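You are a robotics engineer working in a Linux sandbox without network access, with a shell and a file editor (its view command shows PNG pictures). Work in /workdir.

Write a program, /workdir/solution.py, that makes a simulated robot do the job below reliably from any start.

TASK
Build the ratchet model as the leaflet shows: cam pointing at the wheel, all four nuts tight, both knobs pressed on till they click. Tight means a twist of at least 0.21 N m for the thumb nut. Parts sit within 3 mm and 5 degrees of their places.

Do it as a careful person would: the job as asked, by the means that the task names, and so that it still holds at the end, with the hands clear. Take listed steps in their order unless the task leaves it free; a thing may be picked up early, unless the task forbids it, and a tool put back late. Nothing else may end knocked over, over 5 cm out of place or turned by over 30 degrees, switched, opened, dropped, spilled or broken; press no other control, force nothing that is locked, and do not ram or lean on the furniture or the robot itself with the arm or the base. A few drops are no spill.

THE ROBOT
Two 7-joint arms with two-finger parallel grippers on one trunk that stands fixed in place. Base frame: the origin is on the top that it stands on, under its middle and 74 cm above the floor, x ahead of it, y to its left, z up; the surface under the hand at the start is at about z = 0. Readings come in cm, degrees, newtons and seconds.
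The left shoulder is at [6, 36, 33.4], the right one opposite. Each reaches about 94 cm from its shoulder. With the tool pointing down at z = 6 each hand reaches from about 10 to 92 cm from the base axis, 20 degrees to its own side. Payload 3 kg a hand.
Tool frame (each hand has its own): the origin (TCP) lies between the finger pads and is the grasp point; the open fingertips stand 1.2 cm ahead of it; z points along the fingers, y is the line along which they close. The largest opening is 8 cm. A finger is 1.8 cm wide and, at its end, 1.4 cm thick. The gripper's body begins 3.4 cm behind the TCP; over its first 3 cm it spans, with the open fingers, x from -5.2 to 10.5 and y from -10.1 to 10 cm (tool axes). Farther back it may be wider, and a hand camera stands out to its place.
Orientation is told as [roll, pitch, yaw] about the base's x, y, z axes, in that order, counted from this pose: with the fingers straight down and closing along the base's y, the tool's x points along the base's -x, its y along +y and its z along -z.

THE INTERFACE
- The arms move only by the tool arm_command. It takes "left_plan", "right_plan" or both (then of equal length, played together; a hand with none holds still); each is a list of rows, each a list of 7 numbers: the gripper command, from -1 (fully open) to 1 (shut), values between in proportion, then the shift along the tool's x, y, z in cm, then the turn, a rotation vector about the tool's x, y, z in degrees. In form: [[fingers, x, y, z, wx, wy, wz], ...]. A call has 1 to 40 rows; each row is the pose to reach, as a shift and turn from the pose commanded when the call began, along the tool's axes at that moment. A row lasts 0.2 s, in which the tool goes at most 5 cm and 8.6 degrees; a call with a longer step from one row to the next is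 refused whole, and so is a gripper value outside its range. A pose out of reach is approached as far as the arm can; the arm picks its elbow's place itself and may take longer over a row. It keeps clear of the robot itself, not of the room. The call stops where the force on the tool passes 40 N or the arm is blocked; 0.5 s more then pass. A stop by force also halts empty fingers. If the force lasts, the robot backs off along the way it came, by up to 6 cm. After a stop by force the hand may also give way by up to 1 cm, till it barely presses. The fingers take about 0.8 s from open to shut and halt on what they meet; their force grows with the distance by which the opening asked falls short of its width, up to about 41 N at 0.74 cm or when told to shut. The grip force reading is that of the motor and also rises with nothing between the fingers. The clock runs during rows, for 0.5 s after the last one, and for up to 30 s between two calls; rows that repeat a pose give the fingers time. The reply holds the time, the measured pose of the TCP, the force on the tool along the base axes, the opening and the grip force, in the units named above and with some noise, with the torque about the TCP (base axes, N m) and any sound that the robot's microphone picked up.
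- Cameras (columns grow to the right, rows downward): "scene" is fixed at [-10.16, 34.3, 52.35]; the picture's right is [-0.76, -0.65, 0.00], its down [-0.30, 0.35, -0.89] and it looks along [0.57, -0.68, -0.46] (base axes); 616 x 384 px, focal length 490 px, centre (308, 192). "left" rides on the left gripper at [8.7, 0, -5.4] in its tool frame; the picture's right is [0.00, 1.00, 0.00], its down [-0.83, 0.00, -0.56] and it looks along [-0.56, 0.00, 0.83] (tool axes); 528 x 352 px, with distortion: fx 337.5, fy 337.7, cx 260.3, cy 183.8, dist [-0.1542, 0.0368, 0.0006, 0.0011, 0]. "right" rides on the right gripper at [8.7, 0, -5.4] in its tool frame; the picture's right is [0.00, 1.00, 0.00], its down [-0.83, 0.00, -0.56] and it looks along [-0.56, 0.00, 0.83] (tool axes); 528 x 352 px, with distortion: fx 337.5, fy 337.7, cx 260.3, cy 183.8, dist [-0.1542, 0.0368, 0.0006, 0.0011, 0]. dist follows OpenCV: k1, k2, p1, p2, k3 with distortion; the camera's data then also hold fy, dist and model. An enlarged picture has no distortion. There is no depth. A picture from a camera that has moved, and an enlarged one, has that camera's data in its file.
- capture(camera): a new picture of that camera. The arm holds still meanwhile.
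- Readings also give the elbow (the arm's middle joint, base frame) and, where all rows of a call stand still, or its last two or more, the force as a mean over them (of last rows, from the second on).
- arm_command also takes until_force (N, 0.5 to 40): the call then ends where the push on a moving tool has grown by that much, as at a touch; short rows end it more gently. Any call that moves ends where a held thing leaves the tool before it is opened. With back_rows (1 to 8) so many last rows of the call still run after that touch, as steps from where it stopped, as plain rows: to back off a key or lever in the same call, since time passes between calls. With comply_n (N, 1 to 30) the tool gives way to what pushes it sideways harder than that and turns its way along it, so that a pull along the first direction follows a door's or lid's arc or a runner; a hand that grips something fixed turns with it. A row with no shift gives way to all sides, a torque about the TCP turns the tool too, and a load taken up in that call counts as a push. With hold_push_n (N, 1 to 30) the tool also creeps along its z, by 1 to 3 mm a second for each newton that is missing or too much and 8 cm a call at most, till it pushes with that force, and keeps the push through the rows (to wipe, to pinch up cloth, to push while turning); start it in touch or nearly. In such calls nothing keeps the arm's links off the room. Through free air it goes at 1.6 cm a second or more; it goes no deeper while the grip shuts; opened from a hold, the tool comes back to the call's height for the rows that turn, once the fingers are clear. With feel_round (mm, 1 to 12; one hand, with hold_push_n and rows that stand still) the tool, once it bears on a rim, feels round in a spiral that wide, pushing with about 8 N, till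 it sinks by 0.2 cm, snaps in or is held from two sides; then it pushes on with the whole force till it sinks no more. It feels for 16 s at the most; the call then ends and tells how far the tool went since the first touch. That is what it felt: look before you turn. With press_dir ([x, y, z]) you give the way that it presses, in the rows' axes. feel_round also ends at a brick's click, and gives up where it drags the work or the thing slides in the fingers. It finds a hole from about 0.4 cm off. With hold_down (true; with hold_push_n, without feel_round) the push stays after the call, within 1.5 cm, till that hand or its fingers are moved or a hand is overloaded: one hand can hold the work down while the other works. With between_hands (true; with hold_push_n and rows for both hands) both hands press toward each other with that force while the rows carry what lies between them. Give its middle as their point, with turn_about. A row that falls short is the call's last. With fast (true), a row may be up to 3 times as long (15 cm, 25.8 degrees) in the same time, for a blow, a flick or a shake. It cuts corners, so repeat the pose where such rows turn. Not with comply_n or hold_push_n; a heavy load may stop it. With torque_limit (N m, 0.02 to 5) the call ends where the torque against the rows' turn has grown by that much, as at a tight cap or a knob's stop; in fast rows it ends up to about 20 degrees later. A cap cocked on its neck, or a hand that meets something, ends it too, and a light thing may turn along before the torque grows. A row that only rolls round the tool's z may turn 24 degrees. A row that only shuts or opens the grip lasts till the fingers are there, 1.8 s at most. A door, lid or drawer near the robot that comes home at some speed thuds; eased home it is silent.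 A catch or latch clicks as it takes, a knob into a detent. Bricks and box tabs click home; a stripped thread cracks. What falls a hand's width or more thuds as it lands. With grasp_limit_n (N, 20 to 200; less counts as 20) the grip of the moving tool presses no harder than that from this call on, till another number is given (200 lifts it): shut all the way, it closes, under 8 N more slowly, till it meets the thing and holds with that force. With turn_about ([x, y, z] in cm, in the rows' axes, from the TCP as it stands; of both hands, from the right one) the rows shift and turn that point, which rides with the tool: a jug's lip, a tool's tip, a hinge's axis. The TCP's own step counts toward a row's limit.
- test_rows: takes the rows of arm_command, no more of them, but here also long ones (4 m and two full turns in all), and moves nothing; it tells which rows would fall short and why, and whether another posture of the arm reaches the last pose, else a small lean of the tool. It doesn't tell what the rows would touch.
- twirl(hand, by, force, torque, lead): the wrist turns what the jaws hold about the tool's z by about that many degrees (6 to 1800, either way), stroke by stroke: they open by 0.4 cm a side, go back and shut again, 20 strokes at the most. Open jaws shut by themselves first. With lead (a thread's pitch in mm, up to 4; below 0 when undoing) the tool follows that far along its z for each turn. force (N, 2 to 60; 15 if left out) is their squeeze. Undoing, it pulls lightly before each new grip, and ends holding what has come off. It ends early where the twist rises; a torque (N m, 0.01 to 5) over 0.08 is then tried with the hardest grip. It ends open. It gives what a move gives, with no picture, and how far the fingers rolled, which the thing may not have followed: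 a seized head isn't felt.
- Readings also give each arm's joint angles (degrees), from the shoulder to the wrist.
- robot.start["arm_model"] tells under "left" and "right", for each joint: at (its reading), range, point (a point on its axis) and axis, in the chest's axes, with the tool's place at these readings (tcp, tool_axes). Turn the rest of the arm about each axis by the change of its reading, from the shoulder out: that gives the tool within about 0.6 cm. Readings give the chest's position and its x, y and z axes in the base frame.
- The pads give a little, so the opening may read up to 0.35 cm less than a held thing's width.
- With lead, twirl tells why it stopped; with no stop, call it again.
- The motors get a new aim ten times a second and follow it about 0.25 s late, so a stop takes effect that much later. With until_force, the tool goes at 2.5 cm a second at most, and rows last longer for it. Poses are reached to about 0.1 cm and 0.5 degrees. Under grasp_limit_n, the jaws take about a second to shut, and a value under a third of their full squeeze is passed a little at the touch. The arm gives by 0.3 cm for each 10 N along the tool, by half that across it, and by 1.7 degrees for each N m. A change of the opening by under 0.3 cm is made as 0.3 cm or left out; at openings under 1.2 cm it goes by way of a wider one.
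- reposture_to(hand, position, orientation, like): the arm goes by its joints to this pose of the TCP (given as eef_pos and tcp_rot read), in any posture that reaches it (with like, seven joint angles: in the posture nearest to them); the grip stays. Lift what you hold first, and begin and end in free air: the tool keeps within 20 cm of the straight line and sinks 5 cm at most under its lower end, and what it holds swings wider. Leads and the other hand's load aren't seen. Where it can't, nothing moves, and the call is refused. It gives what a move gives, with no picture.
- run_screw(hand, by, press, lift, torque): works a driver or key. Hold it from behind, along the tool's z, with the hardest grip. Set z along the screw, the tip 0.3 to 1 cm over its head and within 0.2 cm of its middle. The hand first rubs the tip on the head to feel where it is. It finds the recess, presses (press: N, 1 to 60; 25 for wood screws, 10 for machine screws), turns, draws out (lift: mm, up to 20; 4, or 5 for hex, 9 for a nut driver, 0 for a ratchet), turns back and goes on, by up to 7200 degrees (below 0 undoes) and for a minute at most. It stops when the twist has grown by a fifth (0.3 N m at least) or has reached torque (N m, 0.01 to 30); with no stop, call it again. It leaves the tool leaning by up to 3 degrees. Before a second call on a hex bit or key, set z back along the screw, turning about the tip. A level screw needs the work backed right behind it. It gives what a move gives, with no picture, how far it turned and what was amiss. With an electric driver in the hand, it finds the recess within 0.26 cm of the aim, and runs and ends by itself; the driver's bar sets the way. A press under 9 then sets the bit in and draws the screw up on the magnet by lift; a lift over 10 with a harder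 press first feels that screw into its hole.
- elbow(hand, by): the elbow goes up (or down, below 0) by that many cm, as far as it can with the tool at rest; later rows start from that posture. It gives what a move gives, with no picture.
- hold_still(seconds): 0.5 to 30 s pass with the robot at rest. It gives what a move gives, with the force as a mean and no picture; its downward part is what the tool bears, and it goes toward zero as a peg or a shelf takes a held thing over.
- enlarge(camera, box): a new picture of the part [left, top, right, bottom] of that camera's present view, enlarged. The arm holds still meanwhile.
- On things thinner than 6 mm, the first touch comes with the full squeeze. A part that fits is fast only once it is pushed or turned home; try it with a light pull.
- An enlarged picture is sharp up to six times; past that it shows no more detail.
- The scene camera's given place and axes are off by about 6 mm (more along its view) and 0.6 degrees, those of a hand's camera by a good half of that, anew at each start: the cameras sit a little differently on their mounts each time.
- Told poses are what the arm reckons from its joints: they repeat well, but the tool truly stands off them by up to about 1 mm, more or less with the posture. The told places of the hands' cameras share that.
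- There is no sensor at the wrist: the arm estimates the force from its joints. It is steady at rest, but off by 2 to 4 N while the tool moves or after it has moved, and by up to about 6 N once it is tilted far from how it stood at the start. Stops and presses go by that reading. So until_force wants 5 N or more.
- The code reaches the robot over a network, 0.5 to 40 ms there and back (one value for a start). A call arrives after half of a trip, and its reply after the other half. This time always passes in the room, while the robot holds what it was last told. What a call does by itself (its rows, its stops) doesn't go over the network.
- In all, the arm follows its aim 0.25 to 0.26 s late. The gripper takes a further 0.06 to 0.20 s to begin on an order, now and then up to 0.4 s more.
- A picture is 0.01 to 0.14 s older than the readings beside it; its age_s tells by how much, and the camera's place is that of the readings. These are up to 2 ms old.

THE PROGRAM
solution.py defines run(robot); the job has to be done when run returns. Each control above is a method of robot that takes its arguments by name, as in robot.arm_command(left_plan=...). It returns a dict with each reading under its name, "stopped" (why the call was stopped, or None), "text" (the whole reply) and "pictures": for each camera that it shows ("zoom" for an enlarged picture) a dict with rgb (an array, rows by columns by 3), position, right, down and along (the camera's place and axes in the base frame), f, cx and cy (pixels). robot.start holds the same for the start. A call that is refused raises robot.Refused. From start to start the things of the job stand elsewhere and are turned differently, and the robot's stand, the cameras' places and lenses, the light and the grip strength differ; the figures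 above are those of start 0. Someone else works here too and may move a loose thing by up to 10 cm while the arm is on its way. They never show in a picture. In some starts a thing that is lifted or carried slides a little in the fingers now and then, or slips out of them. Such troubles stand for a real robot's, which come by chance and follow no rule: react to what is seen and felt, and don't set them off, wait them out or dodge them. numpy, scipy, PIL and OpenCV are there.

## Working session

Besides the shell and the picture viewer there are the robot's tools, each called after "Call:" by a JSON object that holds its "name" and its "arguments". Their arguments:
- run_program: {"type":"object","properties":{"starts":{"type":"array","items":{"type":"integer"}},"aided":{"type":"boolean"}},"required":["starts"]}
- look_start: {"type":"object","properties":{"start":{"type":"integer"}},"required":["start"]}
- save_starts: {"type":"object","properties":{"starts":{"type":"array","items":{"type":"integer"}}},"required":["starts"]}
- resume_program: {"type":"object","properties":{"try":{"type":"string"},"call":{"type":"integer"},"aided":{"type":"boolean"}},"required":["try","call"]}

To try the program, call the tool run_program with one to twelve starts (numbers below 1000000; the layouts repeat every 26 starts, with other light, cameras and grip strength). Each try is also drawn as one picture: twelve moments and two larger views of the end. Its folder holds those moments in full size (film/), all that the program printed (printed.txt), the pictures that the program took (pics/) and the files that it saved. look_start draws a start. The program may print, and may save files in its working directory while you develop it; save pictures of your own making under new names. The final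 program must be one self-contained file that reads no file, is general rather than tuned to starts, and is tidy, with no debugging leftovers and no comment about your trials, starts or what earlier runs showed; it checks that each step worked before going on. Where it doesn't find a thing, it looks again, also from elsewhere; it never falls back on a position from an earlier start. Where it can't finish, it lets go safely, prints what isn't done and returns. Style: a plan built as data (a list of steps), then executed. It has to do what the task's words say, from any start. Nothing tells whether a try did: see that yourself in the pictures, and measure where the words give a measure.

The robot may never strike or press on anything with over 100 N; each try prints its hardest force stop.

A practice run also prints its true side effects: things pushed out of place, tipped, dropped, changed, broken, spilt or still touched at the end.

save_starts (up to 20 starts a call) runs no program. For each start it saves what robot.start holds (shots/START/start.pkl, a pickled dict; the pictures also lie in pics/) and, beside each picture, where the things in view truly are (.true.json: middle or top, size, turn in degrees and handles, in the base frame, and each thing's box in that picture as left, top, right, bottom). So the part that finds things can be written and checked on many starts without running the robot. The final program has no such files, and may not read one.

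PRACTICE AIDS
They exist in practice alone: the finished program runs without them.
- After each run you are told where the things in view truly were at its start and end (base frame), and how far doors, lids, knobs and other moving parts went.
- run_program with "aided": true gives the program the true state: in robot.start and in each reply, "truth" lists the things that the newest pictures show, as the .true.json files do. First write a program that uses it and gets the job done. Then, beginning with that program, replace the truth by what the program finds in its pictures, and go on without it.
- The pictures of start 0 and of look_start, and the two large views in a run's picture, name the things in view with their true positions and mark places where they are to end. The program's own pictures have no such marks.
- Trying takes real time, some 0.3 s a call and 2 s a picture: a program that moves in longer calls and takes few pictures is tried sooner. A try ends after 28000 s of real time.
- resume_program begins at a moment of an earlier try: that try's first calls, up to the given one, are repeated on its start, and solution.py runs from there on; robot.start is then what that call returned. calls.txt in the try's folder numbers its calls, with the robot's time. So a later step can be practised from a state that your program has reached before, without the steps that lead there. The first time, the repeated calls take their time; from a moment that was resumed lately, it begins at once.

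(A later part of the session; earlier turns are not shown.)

```bash
cd /workdir; cat src/5_views* src/6_fitting.py src/6_fitting_b.py
```

```text
# ---------------------------------------------------------------- the hand cameras

LENS = pose((8.66, 0, -5.35), np.array([[0, 1, 0], [-0.8268, 0, -0.5625], [-0.5625, 0, 0.8268]]).T)

TINTS = {    # hue (degrees) and saturation of the parts' colours, with the table taken as grey
    "cream": (-15, 55, 0.075, 0.26), "bronze": (-3, 38, 0.24, 0.85), "yellow": (10, 48, 0.85, 9),
    "green": (60, 140, 0.2, 9), "red": (-42, -8, 0.55, 9), "purple": (-105, -46, 0.22, 9)}


class View:
    """An undistorted picture and the place it was taken from."""

    def __init__(self, picture, camera):
        arm = camera.arm
        self.camera, self.told, self.opening = camera, raised(arm.tool, arm.room.level), arm.width
        self.joints, self.other_joints = arm.joints, arm.other.joints
        self.rgb = np.asarray(picture["rgb"])
        self.size = np.array(self.rgb.shape[1::-1])
        self.focal, self.middle = picture["f"], np.array([picture["cx"], picture["cy"]]) - 0.5

    @property
    def tool(self):
        return raised(self.told, -self.camera.arm.room.level)

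    @property
    def frame(self):
        return self.tool @ LENS @ screw(self.camera.mount)

    def project(self, points, frame=None):
        local = carry(inverse(self.frame if frame is None else frame), points)
        return local[..., :2] / np.maximum(local[..., 2:], 0.1) * self.focal + self.middle

    def on_level(self, pixels, height):
        frame, pixels = self.frame, np.asarray(pixels, float)
        rays = np.concatenate([(pixels - self.middle) / self.focal, np.ones_like(pixels[..., :1])], -1) @ frame[:3, :3].T
        return frame[:3, 3] + rays * (height - frame[2, 3]) / rays[..., 2:]

    def aimed_at(self):
        """Where the camera's axis meets the table."""
        return self.on_level(self.middle, 0)

    def holds(self, pixels, border=0):
        return ((pixels >= border) & (pixels <= self.size - 1 - border)).all(-1)

    @cached_property
    def smooth(self):
        return cv2.GaussianBlur(self.rgb.astype(np.float32), (0, 0), 1.0)

    @cached_property
    def tones(self):
        """Brightness and two colour differences, all as logarithms."""
        return np.log(self.smooth + 4) @ np.float32([[0.333, 0.707, -0.408], [0.333, 0, 0.816], [0.333, -0.707, -0.408]])

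    def evidence(self, colour):
        """How much each pixel speaks for a part of that colour."""
        if colour in ("steel", "black"):
            return self.tones[..., 0] * (1 if colour == "steel" else -1)
        warm, green = np.moveaxis(self.tones[..., 1:] - self.camera.tint, -1, 0)
        hue, saturation = np.degrees(np.arctan2(green, warm)), np.hypot(warm, green)
        first, last, least, most = TINTS[colour]
        return np.float32((hue > first) & (hue < last) & (saturation > least) & (saturation < most))

    def coloured(self, colour):
        """1 where a pixel can belong to a part of that colour, however the part lies."""
        dark = self.tones[..., 0] < np.median(self.tones[..., 0]) - 0.5
        dull = length(self.tones[..., 1:] - self.camera.tint) < 0.28
        return np.float32({"black": dark & dull, "steel": ~dark & dull}[colour]) if colour not in TINTS else self.evidence(colour)

    @cached_property
    def unblocked(self):
        """1 where the robot itself is not in the picture."""
        mask, frame, arm = np.ones(self.size[::-1], np.float32), self.frame, self.camera.arm
        for prism in hand_prisms(self.opening)[:6]:
            fill(mask, self.project(carry(self.tool, prism.corners() * (1.1, 1, 1))), 0)
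        centres = np.vstack([MAST[:, :3], arm.other.chain.balls(self.other_joints),
                             arm.chain.balls(self.joints)[BALL_LINK < 5]])
        radii = np.r_[MAST[:, 3], BALLS[:, 3], BALLS[BALL_LINK < 5, 3]]
        rim = disc(1, 0, 0).corners([0])
        for centre, radius in zip(centres, radii):
            if carry(inverse(frame), centre)[2] > radius:
                facing = Rotation.align_vectors([centre - frame[:3, 3]], [(0, 0, 1)])[0].as_matrix()
                fill(mask, self.project(carry(pose(centre, facing), rim * radius)), 0)
        return mask


def flatten(views, image_of, points):
    """What the views show at a grid of points: the values, and where there are any."""
    total, count = 0, 0
    for view in views:
        across, down = np.float32(np.moveaxis(view.project(points), -1, 0))
        seen = cv2.remap(view.unblocked, across, down, cv2.INTER_NEAREST)
        values = cv2.remap(image_of(view), across, down, cv2.INTER_LINEAR, borderMode=cv2.BORDER_REPLICATE)
        total, count = total + (values.T * seen.T).T, count + seen
    return (total.T / np.maximum(count, 1).T).T, count > 0


def grid(corner, cell, cells, level):
    x, y = np.meshgrid(*(start + cell * np.arange(count) for start, count in zip(corner, cells)), indexing="ij")
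    return np.stack([x, y, np.full_like(x, level)], -1)


class Camera:
    """The camera on one hand, with the error of its mounting as far as it has been measured."""

    def __init__(self, arm):
        self.arm, self.mount, self.calibrated, self.tint = arm, np.zeros(6), False, None
        self.data = arm.robot.start["pictures"][arm.side]
        self.size = np.array(self.data["rgb"].shape[1::-1])

    def cut(self, box):
        reply = self.arm.robot.enlarge(camera=self.arm.side, box=[int(edge) for edge in box])
        return View(reply["pictures"]["zoom"], self)

    def wide(self):
        return self.cut([0, 0, *self.size])

    def quarters(self):
        half = self.size * 0.52
        return [self.cut(np.r_[corner, corner + half]) for corner in itertools.product(*zip((0, 0), self.size - half))]

    def close(self, point, radius):
        """An enlargement that shows a ball of that radius round a point."""
        local = carry(inverse(self.arm.tool @ LENS @ screw(self.mount)), point)
        ray, depth = local[:2] / max(local[2], 1), max(local[2], 1)
        k1, k2 = self.data.get("dist", [0, 0])[:2]
        spread = min(ray @ ray, 1)
        middle = (self.data["cx"], self.data["cy"]) + self.data["f"] * ray * (1 + k1 * spread + k2 * spread ** 2)
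        half = self.size * np.clip(self.data["f"] * radius / depth / self.size[1], 1 / 12, 1 / 2)
        middle = np.clip(middle, half, self.size - half)
        return self.cut(np.r_[middle - half, middle + half])

    def aim(self, eye, target):
        """Take the camera to a place from which it looks at a point."""
        along = np.subtract(target, eye) / length(np.subtract(target, eye))
        level = Rotation.align_vectors([along], [(0, 0, -1)])[0].as_matrix() @ FINGERS_DOWN
        self.arm.go([pose(eye, level @ turn("z", roll)) @ inverse(LENS) for roll in range(0, 360, 15)])


# ---------------------------------------------------------------- measuring a part by its edges

ON_TABLE = (1.0, 1.0, 0.03, 0, 0, 10)    # how far a pose may be off: shifts, then turns


def edge_points(kind, eye):
    """Points on a part's edges as seen from a place, all in its own frame: points, directions, shades."""
    rows = []
    for prism in (prism for prism in kind.prisms if prism.drawn and (prism.high > 0 or eye[2] < 0)):
        middle = prism.outline.mean(0)
        if prism.radius:
            angles = np.linspace(0, 2 * np.pi, int(16 + 28 * prism.radius), endpoint=False)
            spokes = np.c_[np.cos(angles), np.sin(angles)]
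            rim = np.c_[middle + prism.radius * spokes, -spokes[:, 1], spokes[:, 0]]
            towards = eye[:2] - middle
            half = np.arccos(min(prism.radius / length(towards), 1))
            sides = np.arctan2(towards[1], towards[0]) + np.array([half, -half])
            uprights = middle + prism.radius * np.c_[np.cos(sides), np.sin(sides)]
        else:
            uprights = prism.outline
            rim = np.array([(*(a + share * (b - a)), *((b - a) / length(b - a)))
                            for a, b in zip(prism.outline, np.roll(prism.outline, -1, axis=0))
                            for share in np.linspace(0, 1, min(int(length(b - a) / 0.15) + 3, 70))[1:-1]])
        flat, side = prism.low == prism.high, 1 if prism.high > 0 else -1
        rows += [(x, y, prism.low, side * dx, side * dy, 0, *prism.shade, 0.15 * side if flat else 0.01) for x, y, dx, dy in rim]
        rows += [(x - dy * prism.chamfer, y + dx * prism.chamfer, prism.high, dx, dy, 0, 0, 0, 0, 0.01 if prism.chamfer else -0.01)
                 for x, y, dx, dy in rim if not flat]
        rows += [(x, y, z, 0, 0, 1, 0, 0, 0, 0) for z in np.arange(prism.low + 0.2, prism.high - 0.1, 0.15) for x, y in uprights]
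    rows = np.array(rows)
    shown = ~hidden(rows[:, :3] + rows[:, 9:] * (0, 0, 1), eye, kind.prisms, -0.04)
    return rows[shown, :3], rows[shown, 3:6], rows[shown, 6:9]


def hidden(points, eye, prisms, margin):
    """Which points cannot be seen from a place because of the prisms, grown by a margin."""
    result, rays = np.zeros(len(points), bool), eye - points
    for prism in (prism for prism in prisms if prism.high > prism.low and not prism.clear):
        normals, limits = prism.faces
        limits = limits + np.r_[np.full(len(limits) - 2, margin), max(margin, 0), 0]
        speeds = rays @ normals.T + 1e-12
        crossings = (limits - points @ normals.T) / speeds
        result |= np.where(speeds < 0, crossings, 0).max(1).clip(0) < np.where(speeds > 0, crossings, 1).min(1).clip(None, 1)
    return result


@dataclass
class Edges:
    """Edges found in one view near those of the drawing."""
    view: View
    points: np.ndarray
    pixels: np.ndarray
    normals: np.ndarray
    scales: np.ndarray     # cm per pixel
    strong: np.ndarray
    share: float           # of the drawing's edges that the view can show
    votes: np.ndarray      # for an edge at each half pixel across the drawing's

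    def misses(self, frame, camera_frame=None):
        offsets = self.view.project(carry(frame, self.points), camera_frame) - self.pixels
        return (offsets * self.normals).sum(1) * self.scales


def find_edges(view, kind, frame, others, reach):
    eye = view.frame[:3, 3]
    points, directions, shades = edge_points(kind, carry(inverse(frame), eye))
    places = carry(frame, points)
    pixels = view.project(places)
    in_tool = carry(inverse(view.tool), np.vstack([places, eye]))
    shown = view.holds(pixels, 4) & ~hidden(in_tool[:-1], in_tool[-1], hand_prisms(view.opening)[:6], 0.1)
    for other in others:
        if length(other.frame[:2, 3] - frame[:2, 3]) < 20:
            back = inverse(other.frame)
            shown &= ~hidden(carry(back, places + (0, 0, 0.2)), carry(back, eye), other.kind.prisms, 0.15)
    along = view.project(carry(frame, points + 0.01 * directions)) - pixels
    scales = length(places - eye) / view.focal
    shown &= length(along) * scales > 0.002
    points, pixels, along, scales, shades = (rows[shown] for rows in (points, pixels, along, scales, shades))
    along = along / length(along)[:, None]
    normals = np.c_[along[:, 1], -along[:, 0]]    # they point into a figure that is seen from above
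    width = max(reach / scales.mean(), 3) if len(points) else 3
    steps = np.arange(-width - 1.5, width + 1.6, 0.5)
    samples = (pixels[:, None, None] + steps[:, None, None] * normals[:, None, None]
               + np.linspace(-3, 3, 4)[:, None] * along[:, None, None])
    profiles = np.stack([ndimage.map_coordinates(view.smooth[..., k], [samples[..., 1], samples[..., 0]], order=1,
                                                 mode="nearest").mean(-1) for k in range(3)], -1)
    slopes = profiles[:, 6:] - profiles[:, :-6]
    strength = np.where(shades.any(1)[:, None], (slopes * shades[:, None]).sum(-1), length(slopes))
    strength = strength / (profiles.mean((1, 2))[:, None] + 20)
    steps, rows = steps[3:-3], np.arange(len(points))
    peaks = (strength[:, 1:-1] >= strength[:, :-2]) & (strength[:, 1:-1] > strength[:, 2:])
    best = (peaks * np.sqrt(strength[:, 1:-1].clip(0)) * np.exp(-(steps[1:-1] / width) ** 2)).argmax(1) + 1
    before, top, after = (strength[rows, best + k] for k in (-1, 0, 1))
    offsets = steps[best] + (0.25 * (before - after) / np.minimum(before - 2 * top + after, -1e-9)).clip(-0.5, 0.5)
    votes = ndimage.grey_dilation(peaks * np.sqrt(strength[:, 1:-1].clip(0.03, 0.25) - 0.03), size=(1, 5))
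    return Edges(view, points, pixels + offsets[:, None] * normals, normals, scales,
                 peaks[rows, best - 1] & (top > 0.06), shown.mean(), ndimage.gaussian_filter1d(votes, 2, mode="constant"))


def nudged(frame, change, pivot):
    """A pose shifted and turned along the axes of another."""
    return pivot @ screw(change) @ inverse(pivot) @ frame


def best_shift(kind, frame, views, others, reach, tool=None):
    """The pose within a reach at which most of a part's edges are met: on its level, or between a tool's fingers."""
    along = np.linspace(-reach, reach, 25)
    if tool is None:
        pivot, turns = pose(frame[:3, 3]), np.degrees(along[::2] / kind.reach) if kind.closing else [0]
        trials = np.array([(x, y, 0, 0, 0, yaw) for x in along for y in along for yaw in turns])
    else:
        pivot, turns = tool, np.linspace(-1, 1, 13) * min(15, 60 / kind.extent)
        trials = np.array([(x, 0, z, 0, pitch, 0) for x in along for z in along for pitch in turns])
    scores = -1e-3 * length(trials)
    for edges in (find_edges(view, kind, frame, others, 1.5 * reach) for view in views):
        rates = np.array([edges.misses(nudged(frame, 0.01 * unit, pivot)) - edges.misses(frame) for unit in np.eye(6)])
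        count = edges.votes.shape[1]
        index = np.rint(count / 2 - 0.5 + 200 * trials @ rates / edges.scales).astype(int).clip(0, count - 1)
        scores += edges.votes[np.arange(len(edges.points)), index].sum(1)
    return nudged(frame, trials[scores.argmax()], pivot)


@dataclass
class Match:
    kind: Kind
    frame: np.ndarray
    support: float    # the share of the visible edges that were found where the drawing has them
    shown: float
    count: int = 0    # of the edge points that were looked for
    score: float = 0.0


def refine(kind, frame, views, others=(), slack=ON_TABLE, reaches=(0.4, 0.2, 0.1), tool=None, mount_slack=np.zeros(6)):
    """Fit a part's pose, and if wanted the camera's mounting, to the edges in some views."""
    camera, slack = views[0].camera, np.r_[slack, mount_slack]
    free, first_mount, state = np.flatnonzero(slack), camera.mount.copy(), np.zeros(12)

    def placed(values):
        return nudged(frame, values[:6], pose(frame[:3, 3]) if tool is None else tool)

    def misses(values):
        lens = LENS @ screw(first_mount + values[6:])
        return np.concatenate([edges.misses(placed(values), edges.view.tool @ lens) for edges in found])

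    for reach in reaches:
        found = [find_edges(view, kind, placed(state), others, reach) for view in views]
        strong, scales = (np.concatenate([getattr(edges, name) for edges in found]) for name in ("strong", "scales"))
        if strong.sum() < 12:
            return Match(kind, frame, 0.0, 0.0)
        noise = np.hypot(0.015, 0.5 * scales)
        for softness in (reach, reach / 2, reach / 4, reach / 4):
            errors = misses(state)
            jacobian = np.stack([misses(state + 1e-3 * np.eye(12)[k]) - errors for k in free], 1) / 1e-3
            weights = strong / (1 + (errors / np.hypot(softness, noise)) ** 2) ** 2 / noise ** 2
            weights = weights * min(1, 60 * len(views) / strong.sum())
            normal = jacobian.T @ (jacobian * weights[:, None]) + np.diag(slack[free] ** -2.0)
            state[free] -= np.linalg.solve(normal, jacobian.T @ (weights * errors) + state[free] / slack[free] ** 2)
        camera.mount = first_mount + state[6:]
    support = (strong & (np.abs(misses(state)) < np.hypot(0.05, 1.2 * scales))).mean()
    return Match(kind, placed(state), support, max(edges.share for edges in found), len(strong))


def locate(kind, frame, views, others=(), reach=0.6, slack=ON_TABLE, tool=None):
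    """Measure a part that lies within a reach of where it is thought to be."""
    start = best_shift(kind, frame, views, others, reach, tool)
    return refine(kind, start, views, others, slack, (max(reach / 4, 0.15), 0.15, 0.1), tool)


# ---------------------------------------------------------------- finding a part by its colour and outline

def sketch(kind, yaw, slant, cell, half):
    """How a part shows in the evidence at its level, seen along a slant (cm aside per cm of height)."""
    image = np.zeros((2 * half + 1,) * 2, np.float32)
    side, top, hole = {"steel": (0, 1, -0.7), "black": (1, 0.6, 1)}.get(kind.colour, (1, 1, 0))

    def pixels(points):
        points = carry(upright(0, 0, 0, yaw), points)
        return ((points[:, :2] - (points[:, 2:] - kind.level) * slant) / cell + half)[:, ::-1]
    for prism in kind.prisms:
        if prism.own or (prism.drawn and prism.high > prism.low):
            fill(image, pixels(prism.corners()), side * prism.own)
            fill(image, pixels(prism.corners([prism.high])), top * prism.own)
        elif prism.shade == DARKER and prism.high > 0:
            fill(image, pixels(prism.corners()), hole)
    return cv2.GaussianBlur(image, (0, 0), 0.8)


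def likely_places(kind, views, centre, radius, close=True):
    """Poses near a point at which the views look like the part, best first, each with its likeness."""
    cell = (0.08 if close else 0.2) * (2.5 if kind is BASE else 1)
    eye = views[0].frame[:3, 3]
    slant = (eye[:2] - centre[:2]) / (eye[2] - kind.level) * close
    half = int((kind.reach + 0.6 + 1.2 * length(slant) + (kind is BASE)) / cell)
    steps = int(radius / cell)
    points = grid(centre[:2] - (half + steps) * cell, cell, (2 * (half + steps) + 1,) * 2, kind.level)
    evidence, seen = flatten(views, lambda view: view.evidence(kind.colour), points)
    if not seen.any():
        return []
    evidence = np.float32(np.where(seen, evidence, np.median(evidence[seen])))
    evidence += 0.04 * np.float32(np.indices(seen.shape).sum(0) % 2)
    yaws = range(0, 180 if kind.sign or kind is COVER else 360, 6 if close or kind is BASE else 20) if kind.closing else [0]
    sketches = [sketch(kind, yaw, slant, cell, half) for yaw in yaws]
    scores = np.array([cv2.matchTemplate(evidence, image, cv2.TM_CCOEFF_NORMED) for image in sketches])
    best, places = scores.max(0) * seen[half:-half, half:-half], []
    for i, j in np.argwhere((best == ndimage.maximum_filter(best, int(2.5 / cell))) & (best > 0.45)):
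        which = scores[:, i, j].argmax()
        contrast = best[i, j] * evidence[i:i + 2 * half + 1, j:j + 2 * half + 1].std() / sketches[which].std()
        if contrast > (0.08 if kind.colour == "steel" else 0.4):
            places.append((best[i, j], upright(*points[i + half, j + half, :2], 0, yaws[which])))
    return sorted(places, key=lambda place: -place[0])


def sign_strength(kind, frame, views):
    if not kind.sign:
        return 0.0
    colour, points = kind.sign
    values, seen = flatten(views, lambda view: view.evidence(colour), carry(frame, points)[None])
    return (values * seen).mean()


def recognise(kind, views, centre, radius, others):
    """The best match for this kind among what the views show near a point, or None."""
    matches = []
    for likeness, frame in likely_places(kind, views, centre, radius)[:2]:
        for yaw in {COVER: (0, 180, 12, 192, -12, 168)}.get(kind, (0, 180) if kind.sign else (0,)):
            start = frame @ upright(0, 0, 0, yaw)
            fits = [refine(kind, start, views, others, reaches=(0.6, 0.3, 0.15, 0.1))]
            if fits[0].support < 0.8:
                fits.append(locate(kind, start, views, others, 2.0 if kind is BASE else 0.8))
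            for match in fits:
                match.score = match.support + likeness + 2 * sign_strength(kind, match.frame, views)
            matches += fits
    return max(matches, key=lambda match: match.score, default=None)


# ---------------------------------------------------------------- finding a part that has fallen

ANYHOW = (0.5, 0.5, 0.5, 15, 15, 15)


class Outlines:
    """The directions of the edges and the colour in one view, in cells of a millimetre at some distance."""

    def __init__(self, view, kind, point, others):
        self.view, self.kind = view, kind
        self.scale = min(length(point - view.frame[:3, 3]) / view.focal / 0.1, 1)
        colour = view.coloured(kind.colour)
        for other in (other for other in others if other.kind.colour == kind.colour):
            for prism in (prism for prism in other.kind.prisms if prism.own):
                fill(colour, view.project(carry(other.frame, prism.corners())), 0.4 * (other.kind is WHEEL))
        layers = np.dstack([view.tones, colour]) * np.float32([1, 1.5, 1.5, 1])
        layers, shown = (cv2.resize(image, None, fx=self.scale, fy=self.scale, interpolation=cv2.INTER_AREA)
                         for image in (layers, view.unblocked))
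        down, across = np.gradient(layers[..., :3], axis=(0, 1))
        slopes = np.dstack([(across ** 2 - down ** 2).sum(-1), 2 * (across * down).sum(-1), (across ** 2 + down ** 2).sum(-1)])
        slopes = cv2.GaussianBlur(slopes, (0, 0), 0.9)
        field = np.dstack([slopes[..., :2] / (slopes[..., 2:] + 4e-4), layers[..., 3] - 0.6]) * shown[..., None]
        self.half = int(14 * length(kind.corners - kind.centre).max())
        self.field = cv2.copyMakeBorder(field, *[self.half] * 4, cv2.BORDER_CONSTANT)

    def cells(self, points):
        return (self.view.project(points) + 0.5) * self.scale - 0.5

    def scores(self, frame):
        """How well the part, as it shows in this pose, fits with its centre at each cell."""
        points, directions, _ = edge_points(self.kind, carry(inverse(frame), self.view.frame[:3, 3]))
        cells, middle = self.cells(carry(frame, points)), self.cells(carry(frame, self.kind.centre))
        along = self.cells(carry(frame, points + 0.01 * directions)) - cells
        angles, weights = 2 * np.arctan2(along[:, 1], along[:, 0]), (10 * length(along)).clip(0, 1) / 100
        template = np.zeros((2 * self.half + 1, 2 * self.half + 1, 3), np.float32)
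        for layer, share, values in ((0, 1, -np.cos(angles)), (1, 1, -np.sin(angles)), (2, 0.7, 0.7)):
            columns, rows = np.rint((cells - middle) * share + self.half).clip(0, 2 * self.half).astype(int).T
            np.add.at(template, (rows, columns, layer), values * weights)
        return cv2.matchTemplate(self.field, template, cv2.TM_CCORR) - 0.4 * weights.sum()


def lying_poses(kind, centre):
    """The poses in which a part may lie with its centre at a point."""
    return [upright(*centre, yaw) @ rest for rest in kind.rests
            for yaw in range(0, 360, 10 if kind.closing else 15 if abs(rest[2, 2]) < 0.5 else 360)]


def glimpses(kind, view, others):
    """The points of a view, taken as a little over the table, that look most like the part, each with its score."""
    aim = view.on_level(view.size / 2, 1.5)
    outlines = Outlines(view, kind, aim, others)
    best = np.max([outlines.scores(frame) for frame in lying_poses(kind, aim)], 0)
    peaks = np.argwhere((best == ndimage.maximum_filter(best, 25)) & (best > 0))
    return [(best[row, column], view.on_level(np.array([column + 0.5, row + 0.5]) / outlines.scale, 1.5)) for row, column in peaks]


def examine(kind, views, point, others):
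    """Fit a part that lies anyhow, at any height, near the first view's line of sight to a point."""
    eye, starts = views[0].frame[:3, 3], []
    sight = point + (np.arange(0.3, 8, 0.12)[:, None] - point[2]) * (eye - point) / (eye - point)[2]
    centres = (sight[:, None, None] + grid((-1.2, -1.2), 0.1, (25, 25), 0)).reshape(-1, 3)
    fields = [Outlines(view, kind, point, others) for view in views]
    cells = [np.rint(field.cells(centres)).clip(0, field.view.size * field.scale - 1.5).astype(int).T for field in fields]
    for frame in lying_poses(kind, point):
        scores = np.mean([field.scores(frame)[rows, columns] for field, (columns, rows) in zip(fields, cells)], 0)
        starts.append((scores.max(), pose(centres[scores.argmax()] - point) @ frame))
    starts.sort(key=lambda start: -start[0])
    tilts = sorted({round(tilt_of(frame)) for _, frame in starts})
    matches = []
    for tilt in tilts:
        for _, start in [start for start in starts if round(tilt_of(start[1])) == tilt][:6:2]:
            match = refine(kind, start, views, others, ANYHOW, (0.5, 0.3, 0.2, 0.1))
            match.score = match.count * (match.support - 0.5)
            matches.append(match)
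    return max(matches, key=lambda match: match.score)
```

```bash
cd /workdir; cat src/7_scene* src/8_planner*
```

```text
# ---------------------------------------------------------------- the survey of the table

MAP = grid(CORNER, CELL, CELLS, 0)
WORK_WIDTH = 90.0    # the stretch of table, from the side wall on, that is searched


def table_masks(views):
    """From one place: where bare table shows on the map, where something warmer does, and what shows at all."""
    tones, seen = flatten(views, lambda view: view.tones, MAP)
    tones = cv2.GaussianBlur(np.float32(tones), (0, 0), 1.3)
    warm, green = np.moveaxis(tones[..., 1:] - views[0].camera.tint, -1, 0)
    even = seen & (length(np.hypot(*np.gradient(tones, axis=(0, 1))) * (1, 1.5, 1.5)) < 0.04) & (warm < 0.2)
    labels, _ = ndimage.label(cv2.morphologyEx(np.uint8(even), cv2.MORPH_OPEN, np.ones((4, 4))))
    wide_and_grey = (grown(np.uint8(labels == 0), 3.5) == 0) & (np.abs(warm) < 0.05) & (np.abs(green) < 0.04)
    return np.isin(labels, labels[wide_and_grey]), seen & (warm > 0.1), seen


def bulky(mask):
    """The parts of a mask that are wider than any loose part."""
    return cv2.morphologyEx(np.uint8(mask), cv2.MORPH_OPEN, np.ones((int(10 / CELL) + 1,) * 2))


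def side_wall(bare, warm):
    """The straight line at which the table gives way to the wall on the robot's right."""
    along, best = np.arange(0, 70, 1.0), (0, None)
    for yaw in np.arange(-8, 8.1, 0.5):
        normal, run = turn("z", yaw)[:2, 1], turn("z", yaw)[:2, 0]
        offsets = np.arange(-96, -44, CELL)
        line = offsets[:, None, None] * normal + along[:, None] * run

        def band(mask, distances):
            return np.mean([at_cells(mask, line + distance * normal) for distance in distances], 0)
        scores = (band(bare, (1.5, 2.5, 3.5)) * band(warm, (-0.25, -1, -3)) * (1 - band(warm, (0.25, 0.75)))).sum(1)
        best = max(best, (scores.max(), (normal, offsets[scores.argmax()] + 0.3)), key=lambda pair: pair[0])
    return best[1] if best[0] > 12 else None


class Scene:
    """What is known about the table, and the looking that keeps it up to date."""

    def __init__(self, room):
        self.room, self.stations, self.sightings = room, [], []

    def things(self, kind):
        return [thing for thing in self.room.things if thing.kind is kind]

    def others(self, thing):
        return [other for other in self.room.things if other is not thing]

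    def look_from(self, camera, eye, target):
        camera.aim(eye, target)
        views = camera.quarters()
        if camera.tint is None:
            tones, seen = flatten(views, lambda view: view.tones, grid((14, -46), 0.5, (70, 90), 0))
            colours = tones[seen][:, 1:]
            camera.tint = np.median(colours, 0)
            for reach in (0.1, 0.05, 0.03):
                camera.tint = np.median(colours[length(colours - camera.tint) < reach], 0)
        return views

    def look_over(self, camera, point, height=40):
        """Pictures of a point and what is round it, from as nearly overhead as the arm allows."""
        towards = np.array([34.0, -20.0]) - point[:2]
        for aside, rise in ((0, 0), (6, 2), (13, 4), (22, 8)):
            try:
                eye = point[:2] + aside * towards / max(length(towards), 1)
                return self.look_from(camera, (*eye, height + rise), (*point[:2], 0))
            except Trouble:
                continue
        raise Trouble("no place to look from")

    def chart(self):
        """Draw the walls and the fixed things into the room from all survey pictures."""
        bare, warm, seen = (np.any(masks, 0) for masks in zip(*map(table_masks, self.stations)))
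        wall = side_wall(bare, warm & ~bare) or self.room.walls[0]
        normal, offset = wall
        ahead = np.array([normal[1], -normal[0]])
        beside, before = MAP[..., :2] @ normal - offset, MAP[..., :2] @ ahead
        depth = max(np.percentile(before[bare & (beside > 1) & (beside < 20)], 99.5), 68)
        self.room.walls = [wall, (-ahead, -depth)]
        free = bare | self.footprints() | (beside < 2) | (before < 14) | (~seen & (before < 40) & (beside < 70))
        fixed = ~free & (grown(bulky(~free), 1.5) > 0)
        fixed = cv2.morphologyEx(np.uint8(fixed & (before < depth)), cv2.MORPH_OPEN, np.ones((15, 15)))
        fronts = np.where(fixed, before, np.inf).min(0)
        edge = np.percentile(np.r_[fronts[(fronts > 45) & (fronts < 60)], 60], 25)
        leaflet = np.abs(ndimage.median_filter(fronts, int(8 / CELL)) - edge) < 1.5    # it stands at the back and leans away
        nearer = np.maximum.accumulate(fixed * (fronts <= 45), axis=0)
        inside = ndimage.distance_transform_edt(nearer) * CELL
        heights = np.maximum(nearer * (3 + 5 * inside), leaflet * (before > edge) * (1 + 2.2 * (before - edge)))
        self.room.fixtures = np.float32(np.minimum(heights, TALLEST))
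        self.room.update()

    def footprints(self):
        mask = np.zeros(CELLS, np.uint8)
        for thing in self.room.things:
            for prism in thing.kind.prisms:
                mask |= outline_mask(thing, prism)[0]
        return grown(mask, 1.5) > 0

    def explained(self, view, point, without=None):
        """Whether a point lies, in a view, on a thing that is already known."""
        pixel, margin = view.project(point), 0.5 * view.focal / length(point - view.frame[:3, 3])
        return any(cv2.pointPolygonTest(cv2.convexHull(np.float32(view.project(carry(thing.frame, prism.corners())))),
                                        tuple(map(float, pixel)), True) > -margin
                   for thing in self.others(without) for prism in thing.kind.prisms)

    def identify(self, camera, views, kind, frame, without=None):
        """Enlarge a likely place and tell which part of that colour stands there."""
        middle = carry(frame, kind.middle)
        views = [camera.close(middle, 7 if kind in (BASE, COVER) else kind.reach + 2.5)] + views * (kind in (BASE, COVER))
        matches = [recognise(rival, views, middle, 2 + length(rival.middle[:2]), self.others(without))
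                   for rival in KINDS if rival.colour == kind.colour]
        best = max(filter(None, matches), key=lambda match: match.score, default=None)
        if DEBUG: DEBUG('identify', views, kind, frame, matches)
        return best if best and best.support > 0.55 and best.shown > 0.55 else None

    def candidates(self, views, blocked, kind, without=None):
        fixed = 1 - grown(1 - bulky(blocked & ~self.footprints()), 1.5)
        normal, offset = self.room.walls[0]
        for _, frame in likely_places(kind, views, views[0].aimed_at(), views[0].frame[2, 3], close=False):
            middle = carry(frame, kind.middle)
            in_area = 0 < middle[0] < 72 and 0 < middle[:2] @ normal - offset < WORK_WIDTH
            if in_area and (kind is BASE or not at_cells(fixed, middle)) and not self.explained(views[0], middle, without):
                yield frame

    def scan(self, camera, views):
        """Add the parts that the views show and that are not known yet."""
        bare, _, seen = table_masks(views)
        for kind in (kind for kind in KINDS if not self.sure_of(kind)):
            for frame in itertools.islice(self.candidates(views, seen & ~bare, kind), kind.count + 2):
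                if self.sure_of(kind):
                    break
                match = self.identify(camera, views, kind, frame)
                if match and not self.explained(views[0], carry(match.frame, match.kind.middle)):
                    thing = Thing(match.kind, match.frame, match.support)
                    self.sightings.append((thing, views[0], views[0].project(carry(thing.frame, thing.kind.middle))))
                    self.room.things.append(thing)
                    for doubtful in sorted(self.things(match.kind), key=lambda thing: -thing.support)[match.kind.count:]:
                        self.room.things.remove(doubtful)

    def sure_of(self, kind):
        return sum(thing.support > 0.7 for thing in self.things(kind)) >= kind.count

    def calibrate(self, camera):
        """Measure the camera's mounting and the table's height, from pictures of the base while only the wrist turns."""
        arm, base, views = camera.arm, self.things(BASE)[0], []
        sweep = np.linspace(-145, 145, 6)
        for lean, height in itertools.product((0, 15, 30, 45), (17, 21)):
            tools = [upright(*base.frame[:2, 3], 0, yaw) @ pose(axes=turn("y", lean)) @ pose((0, 0, height), FINGERS_DOWN)
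                     for yaw in range(0, 360, 30)]
            joints = np.vstack([arm.chain.postures(tool) for tool in tools])[::5, None].repeat(len(sweep), 1)
            joints[..., 6] = sweep
            gaps = arm.gap(joints).min(1) if len(joints) else np.zeros(0)
            if (gaps > 2).any():
                break
        else:
            raise Trouble("no room to look at the base")
        for posture in joints[np.argmin(arm.awkwardness(joints[:, 0], gaps) + 1000 * (gaps <= 2))]:
            if views:
                arm.spin(posture[6] - arm.joints[6])
            else:
                arm.travel(posture)
            arm.settle()
            views.append(camera.wide())
        for start in (base.frame, best_shift(BASE, base.frame, views, self.others(base), 2.0)):
            match = refine(BASE, start, views, self.others(base), (1, 1, 0.03, 0.15, 0.15, 5),
                           (1.2, 0.7, 0.4, 0.2, 0.1), mount_slack=np.full(6, 0.4))
            if DEBUG: DEBUG('calibrate', views, BASE, base.frame, [match])
            if match.support > 0.75:
                break
            camera.mount = np.zeros(6)
        else:
            raise Astray(base)
        rise = match.frame[2, 3] * (not arm.other.camera.calibrated)
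        self.room.level += rise
        for each in (arm, arm.other):
            each.chain.foot, each.tool = raised(each.chain.foot, -rise), raised(each.tool, -rise)
        for thing, view, pixel in self.sightings:
            shift = view.on_level(pixel, thing.kind.level) - carry(thing.frame, thing.kind.middle)
            thing.frame = pose(shift) @ thing.frame
        self.move_base(raised(match.frame, -rise))
        camera.calibrated, self.sightings = True, []

    def move_base(self, frame):
        """Note a new pose for the base and for all that is built on it."""
        base = self.things(BASE)[0]
        base.frame = levelled(frame)
        for thing in self.room.things:
            if thing.seat is not None:
                thing.frame = base.frame @ thing.seat

    def find_base(self, views, guesses=()):
        """Find the base anew, at one of some guessed poses or by its colour."""
        base = self.things(BASE)[0]
        loose = [thing for thing in self.others(base) if thing.seat is None]
        by_colour = [frame @ upright(0, 0, 0, 180 * (frame[0, :2] @ base.frame[0, :2] < 0))
                     for _, frame in likely_places(BASE, views, base.frame[:3, 3], 14)[:2]]
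        match = max((locate(BASE, frame, views, loose, 1.5) for frame in (*guesses, *by_colour, base.frame)),
                    key=lambda match: match.support * (match.shown > 0.25))
        if DEBUG: DEBUG('findbase', views, BASE, base.frame, [match])
        if match.support < 0.65:
            raise Astray(base)
        self.move_base(match.frame)

    def review(self, camera, point, doubted=()):
        """Look again round a point: forget the loose things that are gone from there, and add what is new."""
        views = self.look_over(camera, point)
        for thing in [thing for thing in self.room.things if thing.seat is None and thing.kind is not BASE]:
            if thing in doubted:
                self.room.things.remove(thing)
            elif length(thing.frame[:2, 3] - point[:2]) < 9:
                close = [camera.close(carry(thing.frame, thing.kind.middle), min(thing.kind.reach + 2, 7))]
                match = locate(thing.kind, thing.frame, close, self.others(thing))
                if match.support > 0.55:
                    thing.frame = match.frame
                elif match.shown > 0.7:
                    self.room.things.remove(thing)
        self.scan(camera, views)
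        self.room.update()

    def search(self, camera, first, kinds=KINDS):
        """Look all over the table, from a point outwards, until no part of these kinds is missing."""
        normal, offset = self.room.walls[0]
        points = [np.array([x, (offset + beside - x * normal[0]) / normal[1]])
                  for x in (16, 34, 52) for beside in np.arange(8, WORK_WIDTH, 17)]
        for point in sorted(points, key=lambda point: length(point - first[:2])):
            if not set(self.missing()) & set(kinds):
                break
            with suppress(Trouble):
                self.scan(camera, self.look_over(camera, point))
                self.room.update()

    def missing(self):
        return [kind for kind in KINDS if len(self.things(kind)) < kind.count]


# ---------------------------------------------------------------- ways to take a thing and to put it down

CARRY_HEIGHT = 10.5    # of a part's underside above the table: clear of the studs and shafts
# ways out from a grasp, as (across the closing line, up); the later ones serve where there is no room for the first
LIFTS = ((0, CARRY_HEIGHT), (6, CARRY_HEIGHT), (-6, CARRY_HEIGHT), (0, 5), (8, 7), (-8, 7))
LEANS = (0, 12, -12, 24, -22, 36, -30, 45, 52, 58)


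@dataclass
class Approach:
    """A pose at which the hand works, and the posture in free air from which the arm goes straight to it."""
    tool: np.ndarray
    joints: np.ndarray
    hover: np.ndarray
    lift: np.ndarray
    opening: float
    cost: float


@dataclass
class Way:
    """One hold that serves both to take a thing and to put it down.  A rough one turns the thing as it shuts."""
    arm: Arm
    thing: Thing
    take: Approach
    put: Approach
    rough: bool = False


def grip_for(kind, yaw, lean):
    """The tool's pose in a part's frame: leaning about the closing line, with the fingertips at their height."""
    depth = FINGERTIP * np.cos(np.radians(lean)) + 0.9 * abs(np.sin(np.radians(lean)))
    return upright(0, 0, kind.tips + depth, yaw) @ pose(axes=turn("y", lean) @ FINGERS_DOWN)


def turned_round(kind, frame):
    """The poses that are as good as this one for a part of this kind."""
    return [frame] if kind.closing else [frame @ upright(0, 0, 0, yaw) for yaw in range(0, 360, 15)]


def stances(arms, leans):
    """Pairs of an arm and a lean: upright before leaning, the first arm before the second."""
    return sorted(itertools.product(arms, leans), key=lambda pair: abs(pair[1]) + 20 * arms.index(pair[0]))


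def release_opening(kind):
    return kind.width + 0.45


class Planner:
    """Finds ways for a hand to come down on one thing and on the place where it is to go."""

    def __init__(self, room, thing):
        room.update([thing])
        self.room, self.thing, self.kind = room, thing, thing.kind
        self.others = [other for other in room.things if other is not thing]
        self.feet = np.vstack([GUARDS[GUARD_LINK == 0] + (x, y, 0.1 - room.level, 0) for x, y in SHOULDERS.values()])
        self.near, self.wide = grown(room.fixtures, 0.25), grown(room.fixtures, 1)

    def hand_cost(self, tool, opening, also=()):
        """0 where the hand has room, more where it is cramped, None where it does not fit."""
        points = carry(tool, hand_points(opening))
        wall = self.room.to_walls(points).min()
        if length(tool[:2, 3]) < 25:
            wall = min(wall, 0.5 + ball_gaps(points, np.zeros(len(points)), MAST[:22, :3], MAST[:22, 3]))
        if wall < 0.6 or (points[:, 2] - at_cells(self.near, points)).min() < 0.15:
            return None
        hand = guards_at(opening)[GUARD_LINK == HAND]
        shoulder = ball_gaps(carry(tool, hand[:, :3]), hand[:, 3], self.feet[:, :3], self.feet[:, 3])
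        gap = min([1, shoulder - 0.1] + [thing.clearance(points) for thing in (*self.others, *also)
                         if apart(thing.frame, tool) < thing.kind.extent + 14])
        if gap < 0.15:
            return None
        return 10.0 * (wall < 1.6) + 10.0 * ((points[:, 2] - at_cells(self.wide, points)).min() < 0.15) + 20 * (1 - gap)

    def approaches(self, arm, tools, openings, lifts, also=(), extra_cost=lambda tool: 0):
        """Ways to reach any of some tool poses from above, the cheap ones first."""
        fitting = []
        for tool in (tool for tool in tools if all(np.abs((tool - failed) * (2, 2, 2, 0.3)).max() > 0.2 for failed in arm.failed)):
            fits = [(cost + 4 * rank + extra_cost(tool), opening) for rank, opening in enumerate(openings)
                    if (cost := self.hand_cost(tool, opening, also)) is not None]
            fitting += [(*min(fits), tool)] if fits else []
        fitting.sort(key=lambda fit: fit[0])
        for (rank, (across, up)), first in itertools.product(enumerate(lifts), range(0, len(fitting), 24)):
            batch = fitting[first:first + 24]
            postures = [arm.chain.postures(tool) for _, _, tool in batch]
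            shifts = np.array([across * np.cross(tool[:3, 1], (0, 0, 1)) + (0, 0, up) for _, _, tool in batch])
            joints, which = np.vstack(postures), np.repeat(range(len(batch)), list(map(len, postures)))
            hovers, costs = arm.rises(joints, shifts[which])
            costs = costs + np.array([cost for cost, _, _ in batch])[which] + 8 * rank
            for k in sorted((np.where(which == index, costs, np.inf).argmin() for index in set(which[costs < np.inf])),
                            key=lambda k: costs[k]):
                (_, opening, tool), lift = batch[which[k]], shifts[which[k]]
                if all(self.hand_cost(pose(share * lift) @ tool, opening, also) is not None
                       and (not across or self.clears(share * lift)) for share in (0.12, 0.25, 0.45, 0.7, 1)):
                    yield Approach(tool, joints[k], hovers[k], lift, opening, costs[k])

    def clears(self, shift):
        """Whether the thing, so shifted, stays clear of the others."""
        points = carry(self.thing.frame, self.kind.corners) + shift
        return all(thing.clearance(points) > 0.4 for thing in self.others)

    def puts(self, arm, grip, goals, **preference):
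        tools = [frame @ grip for goal in goals for frame in turned_round(self.kind, goal)]
        return self.approaches(arm, tools, [release_opening(self.kind)], [(0, CARRY_HEIGHT - goals[0][2, 3])], **preference)

    def ways(self, arms, start, goals, leans=LEANS):
        """Proper holds that take the thing from a pose to any of some goals, best first."""
        kind = self.kind
        for arm, lean in stances(arms, leans):
            found = []
            for grip in (grip_for(kind, yaw, lean) for yaw in kind.closing or (0,)):
                tools, openings = [frame @ grip for frame in turned_round(kind, start)], (kind.width + 1.6, kind.width + 0.8)
                takes = list(itertools.islice(self.approaches(arm, tools, openings, LIFTS, [Thing(kind, start)]), 3))
                put = next(self.puts(arm, grip, goals), None) if takes else None
                found += [Way(arm, self.thing, take, put) for take in takes if put]
            yield from sorted(found, key=lambda way: way.take.cost + way.put.cost)

    def sweep(self, arm):
        """An upright hold on a round thing from which the hand can turn far, and how far it can."""
        grip, opening, angles = grip_for(self.kind, 0, 0), self.kind.width + 0.8, np.arange(-155.0, 156, 5)
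        tools, options = [frame @ grip for frame in turned_round(self.kind, self.thing.frame)], []
        for approach in self.approaches(arm, tools, [opening], [(0, CARRY_HEIGHT - self.thing.frame[2, 3])]):
            turns = angles[angles >= approach.joints[6]] - approach.joints[6]
            joints = approach.joints + turns[:, None] * np.eye(7)[6]
            free = (arm.gap(joints, working=True, other=arm.other.rest) > 0.7) & np.array(
                [self.hand_cost(tool, opening) is not None for tool in arm.chain.tool(joints)], bool)
            stroke = turns[np.logical_and.accumulate(free)].max(initial=0)
            options += [(approach.cost + 6000 / stroke, approach, stroke)] if stroke > 60 else []
        return min(options, key=lambda option: option[0], default=None)

    def rough_ways(self, arms, spots):
        """Holds at any turn and off the middle, for a thing in a tight corner: the shutting fingers pull it in."""
        kind, yaws = self.kind, range(0, 360, 15)
        for arm, lean in stances(arms, LEANS):
            grip = raised(grip_for(kind, 0, lean), 0.7 - kind.tips if kind in (BLOCK, SPACER) else 0)
            tools = [self.thing.frame @ upright(along, 0, 0, yaw) @ pose((ahead, aside, 0)) @ grip for along in kind.spine
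                     for yaw in yaws for aside in (0, 1.3, -1.3, 2.4, -2.4) for ahead in (0, 0.5, -0.5)]
            tools = [tool for tool in tools if all(self.hand_cost(tool, opening) is not None for opening in (2.0, 4.5))]
            takes = self.approaches(arm, tools, (4.5, 6.2, OPEN), LIFTS, [self.thing],
                                    lambda tool: 3 * length(tool[:2, 3] - carry(self.thing.frame, kind.middle)[:2]))
            for take in itertools.islice(takes, 3):
                puts = (put for spot in spots for put in self.approaches(
                    arm, [upright(*spot, yaw) @ grip for yaw in yaws], [OPEN], LIFTS[:1]))
                yield from (Way(arm, self.thing, take, put, rough=True) for put in itertools.islice(puts, 1))

    def free_spots(self, arms, reserved):
        """Places on the table with room for the thing and for a hand, the most open one first."""
        heights = np.maximum(self.room.heights([self.thing]), reserved * np.float32(BASE.height))
        clear, open_above = (ndimage.distance_transform_edt(heights <= limit) * CELL for limit in (0, 4.5))
        clear = clear - self.kind.extent
        robot = np.min([length(MAP[..., :2] - foot) for foot in [(0, 0)] + [arm.chain.foot[:2, 3] for arm in arms]], 0)
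        scores = np.minimum.reduce([4 * clear, open_above, self.room.to_walls(MAP), robot - 11]).clip(None, 12)
        scores -= 0.05 * length(MAP[..., :2] - (34, -25)) + 99 * ((clear < 1) | (scores < 3) | (MAP[..., 0] < 14))
        for _ in range(6):
            spot = MAP[np.unravel_index(scores.argmax(), CELLS)]
            if scores.max() > -50:
                yield spot
            scores[length(MAP - spot) < 8] = -99

    def relays(self, arms, goal, leans, reserved=False):
        """Holds that take the thing to a free spot, from which another hold takes it to its goal if it has one."""
        spots = []
        for spot in self.free_spots(arms, reserved):
            stops = [upright(*spot, yaw) for yaw in range(0, 360, 30 if self.kind.closing else 360)]
            stops = [stop for stop in stops if goal is None or any(self.ways(arms, stop, [goal], leans))]
            if stops:
                spots.append(spot)
                yield from self.ways(arms, self.thing.frame, stops)
        yield from self.rough_ways(arms, spots) if spots else ()


# ---------------------------------------------------------------- drawing the base out to where the hands can work on it

GRIP_ON_POSTS = [(*MAIN_POST, FACE + 1.6)] + [(*stud, FACE + 5.8) for stud in STUDS]
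# places on the base, and how far from a shoulder they must be for the work on them
ROOM_FOR_WORKS, ROOM_FOR_SPACERS, ROOM_FOR_NUTS = (PAWL_PINS + BLOCK_PINS + [MAIN_POST], 21.0), (STUDS, 17.5), (STUDS, 22.5)
POST_OPENING = 3.0
GYRATION = 66.0    # cm squared: how the base's friction is spread, and so how readily it turns when it is drawn


@dataclass
class Haul:
    """A straight pull on one of the base's posts."""
    arm: Arm
    post: np.ndarray
    take: Approach
    shift: np.ndarray
    swept: np.ndarray     # the cells of the map that it needs free
    blockers: list


def crowding(room, arms, frames, need, spare=0.0):
    """For each pose of the base: by how many cm some places on it are too near the robot's body or the fixed things."""
    places, radius = need
    places = np.array([carry(frame, [(*place, 0) for place in places]) for frame in frames])
    shoulders = np.min([length(places[..., :2] - arm.chain.foot[:2, 3]) for arm in arms], 0)
    tall = np.minimum(at_cells(ndimage.distance_transform_edt(room.fixtures < 9) * CELL, places), room.to_walls(places) - 6)
    room_left = np.min([shoulders - radius, length(places) - min(radius - 4, 15.5), tall - 7], 0)
    return (spare - room_left).clip(0).sum(1)


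def drawn_along(frame, post, way, distance):
    """The poses that the base takes, cm by cm, when one of its posts is drawn along a direction."""
    frames = [frame]
    for _ in range(distance):
        place = carry(frames[-1], post) * (1, 1, 0)
        lever = place[:2] - frames[-1][:2, 3]
        spin = np.degrees((lever[0] * way[1] - lever[1] * way[0]) / (GYRATION + lever @ lever))
        frames.append(upright(*place + way, spin) @ pose(-place) @ frames[-1])
    return frames


def hauls(room, arms, base, need):
    """Pulls that bring the base nearer to meeting a need for room, best first."""
    planner, slab, options = Planner(room, base), BASE.prisms[0], []
    rim = np.vstack([np.linspace(a, b, 8) for a, b in zip(slab.corners([0]), np.roll(slab.corners([0]), 1, 0))])
    outlines = [np.vstack([carry(thing.frame, prism.corners([0])) for prism in thing.kind.prisms]) for thing in planner.others]
    points, firsts = np.vstack(outlines), np.cumsum([0] + list(map(len, outlines)))[:-1]
    for post, heading in itertools.product(np.array(GRIP_ON_POSTS), range(0, 360, 15)):
        way = turn("z", heading)[:, 0]
        frames = drawn_along(base.frame, post, way, 14)
        gaps = np.array([length((np.abs(carry(inverse(frame), points)[:, :2]) - slab.outline[0]).clip(0)) for frame in frames])
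        gaps = np.minimum.reduceat(gaps, firsts, axis=1)
        blocking = np.logical_or.accumulate(gaps < np.minimum(gaps[0] - 0.3, 2.5 + 0.1 * np.arange(15)[:, None]))
        stuck = np.logical_or.accumulate([at_cells(planner.wide, carry(frame, rim)).any() for frame in frames])
        pushed = max(0, (base.frame[:3, :3] @ post) @ -way)
        options += [(blocking[n] @ [2.5 + 0.6 * thing.kind.extent for thing in planner.others] + (0.3 + 0.05 * pushed) * n, post, heading, frames[:n + 1], blocking[n])
                    for n in range(2, 15) if not stuck[n]]
    ends = [option[3][-1] for option in options] + [base.frame]
    now, later = (crowding(room, arms, ends, need, spare=1.2) for need in (need, ROOM_FOR_NUTS))
    costs = 8 * now[:-1] + 0.6 * later[:-1].clip(None, 20) + 3 * (later[:-1] > 1) + [option[0] for option in options]
    for index in (index for index in np.argsort(costs)[:200] if now[index] < 0.7 * now[-1]):
        _, post, heading, frames, blocking = options[index]
        shift, blockers = (len(frames) - 1) * turn("z", heading)[:, 0], list(itertools.compress(planner.others, blocking))
        planner.others = [thing for thing in room.things if thing is not base and thing not in blockers]
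        tools = [upright(*carry(base.frame, post), heading + side) @ pose(axes=FINGERS_DOWN) for side in (90, 270)]
        tools = [tool for tool in tools if all(
            planner.hand_cost(pose(share * shift) @ tool, POST_OPENING, [Thing(BASE, frame)]) is not None
            for share, frame in zip(np.linspace(0, 1, len(frames)), frames))]
        for arm in arms:
            for take in planner.approaches(arm, tools, [POST_OPENING], [(0, CARRY_HEIGHT + 1 - post[2])], [base]):
                path, possible = arm.chain.follow(take.joints[None], shift)
                if (possible and arm.gap(path, working=True, other=arm.other.rest).min() > 0.5
                        and arm.rises(path[-1], take.lift)[1] < np.inf):
                    swept = np.max([outline_mask(Thing(BASE, frame), slab)[0] for frame in frames], 0)
                    yield Haul(arm, post, take, shift, grown(swept, 4), blockers)
        planner.others = [thing for thing in room.things if thing is not base]
```

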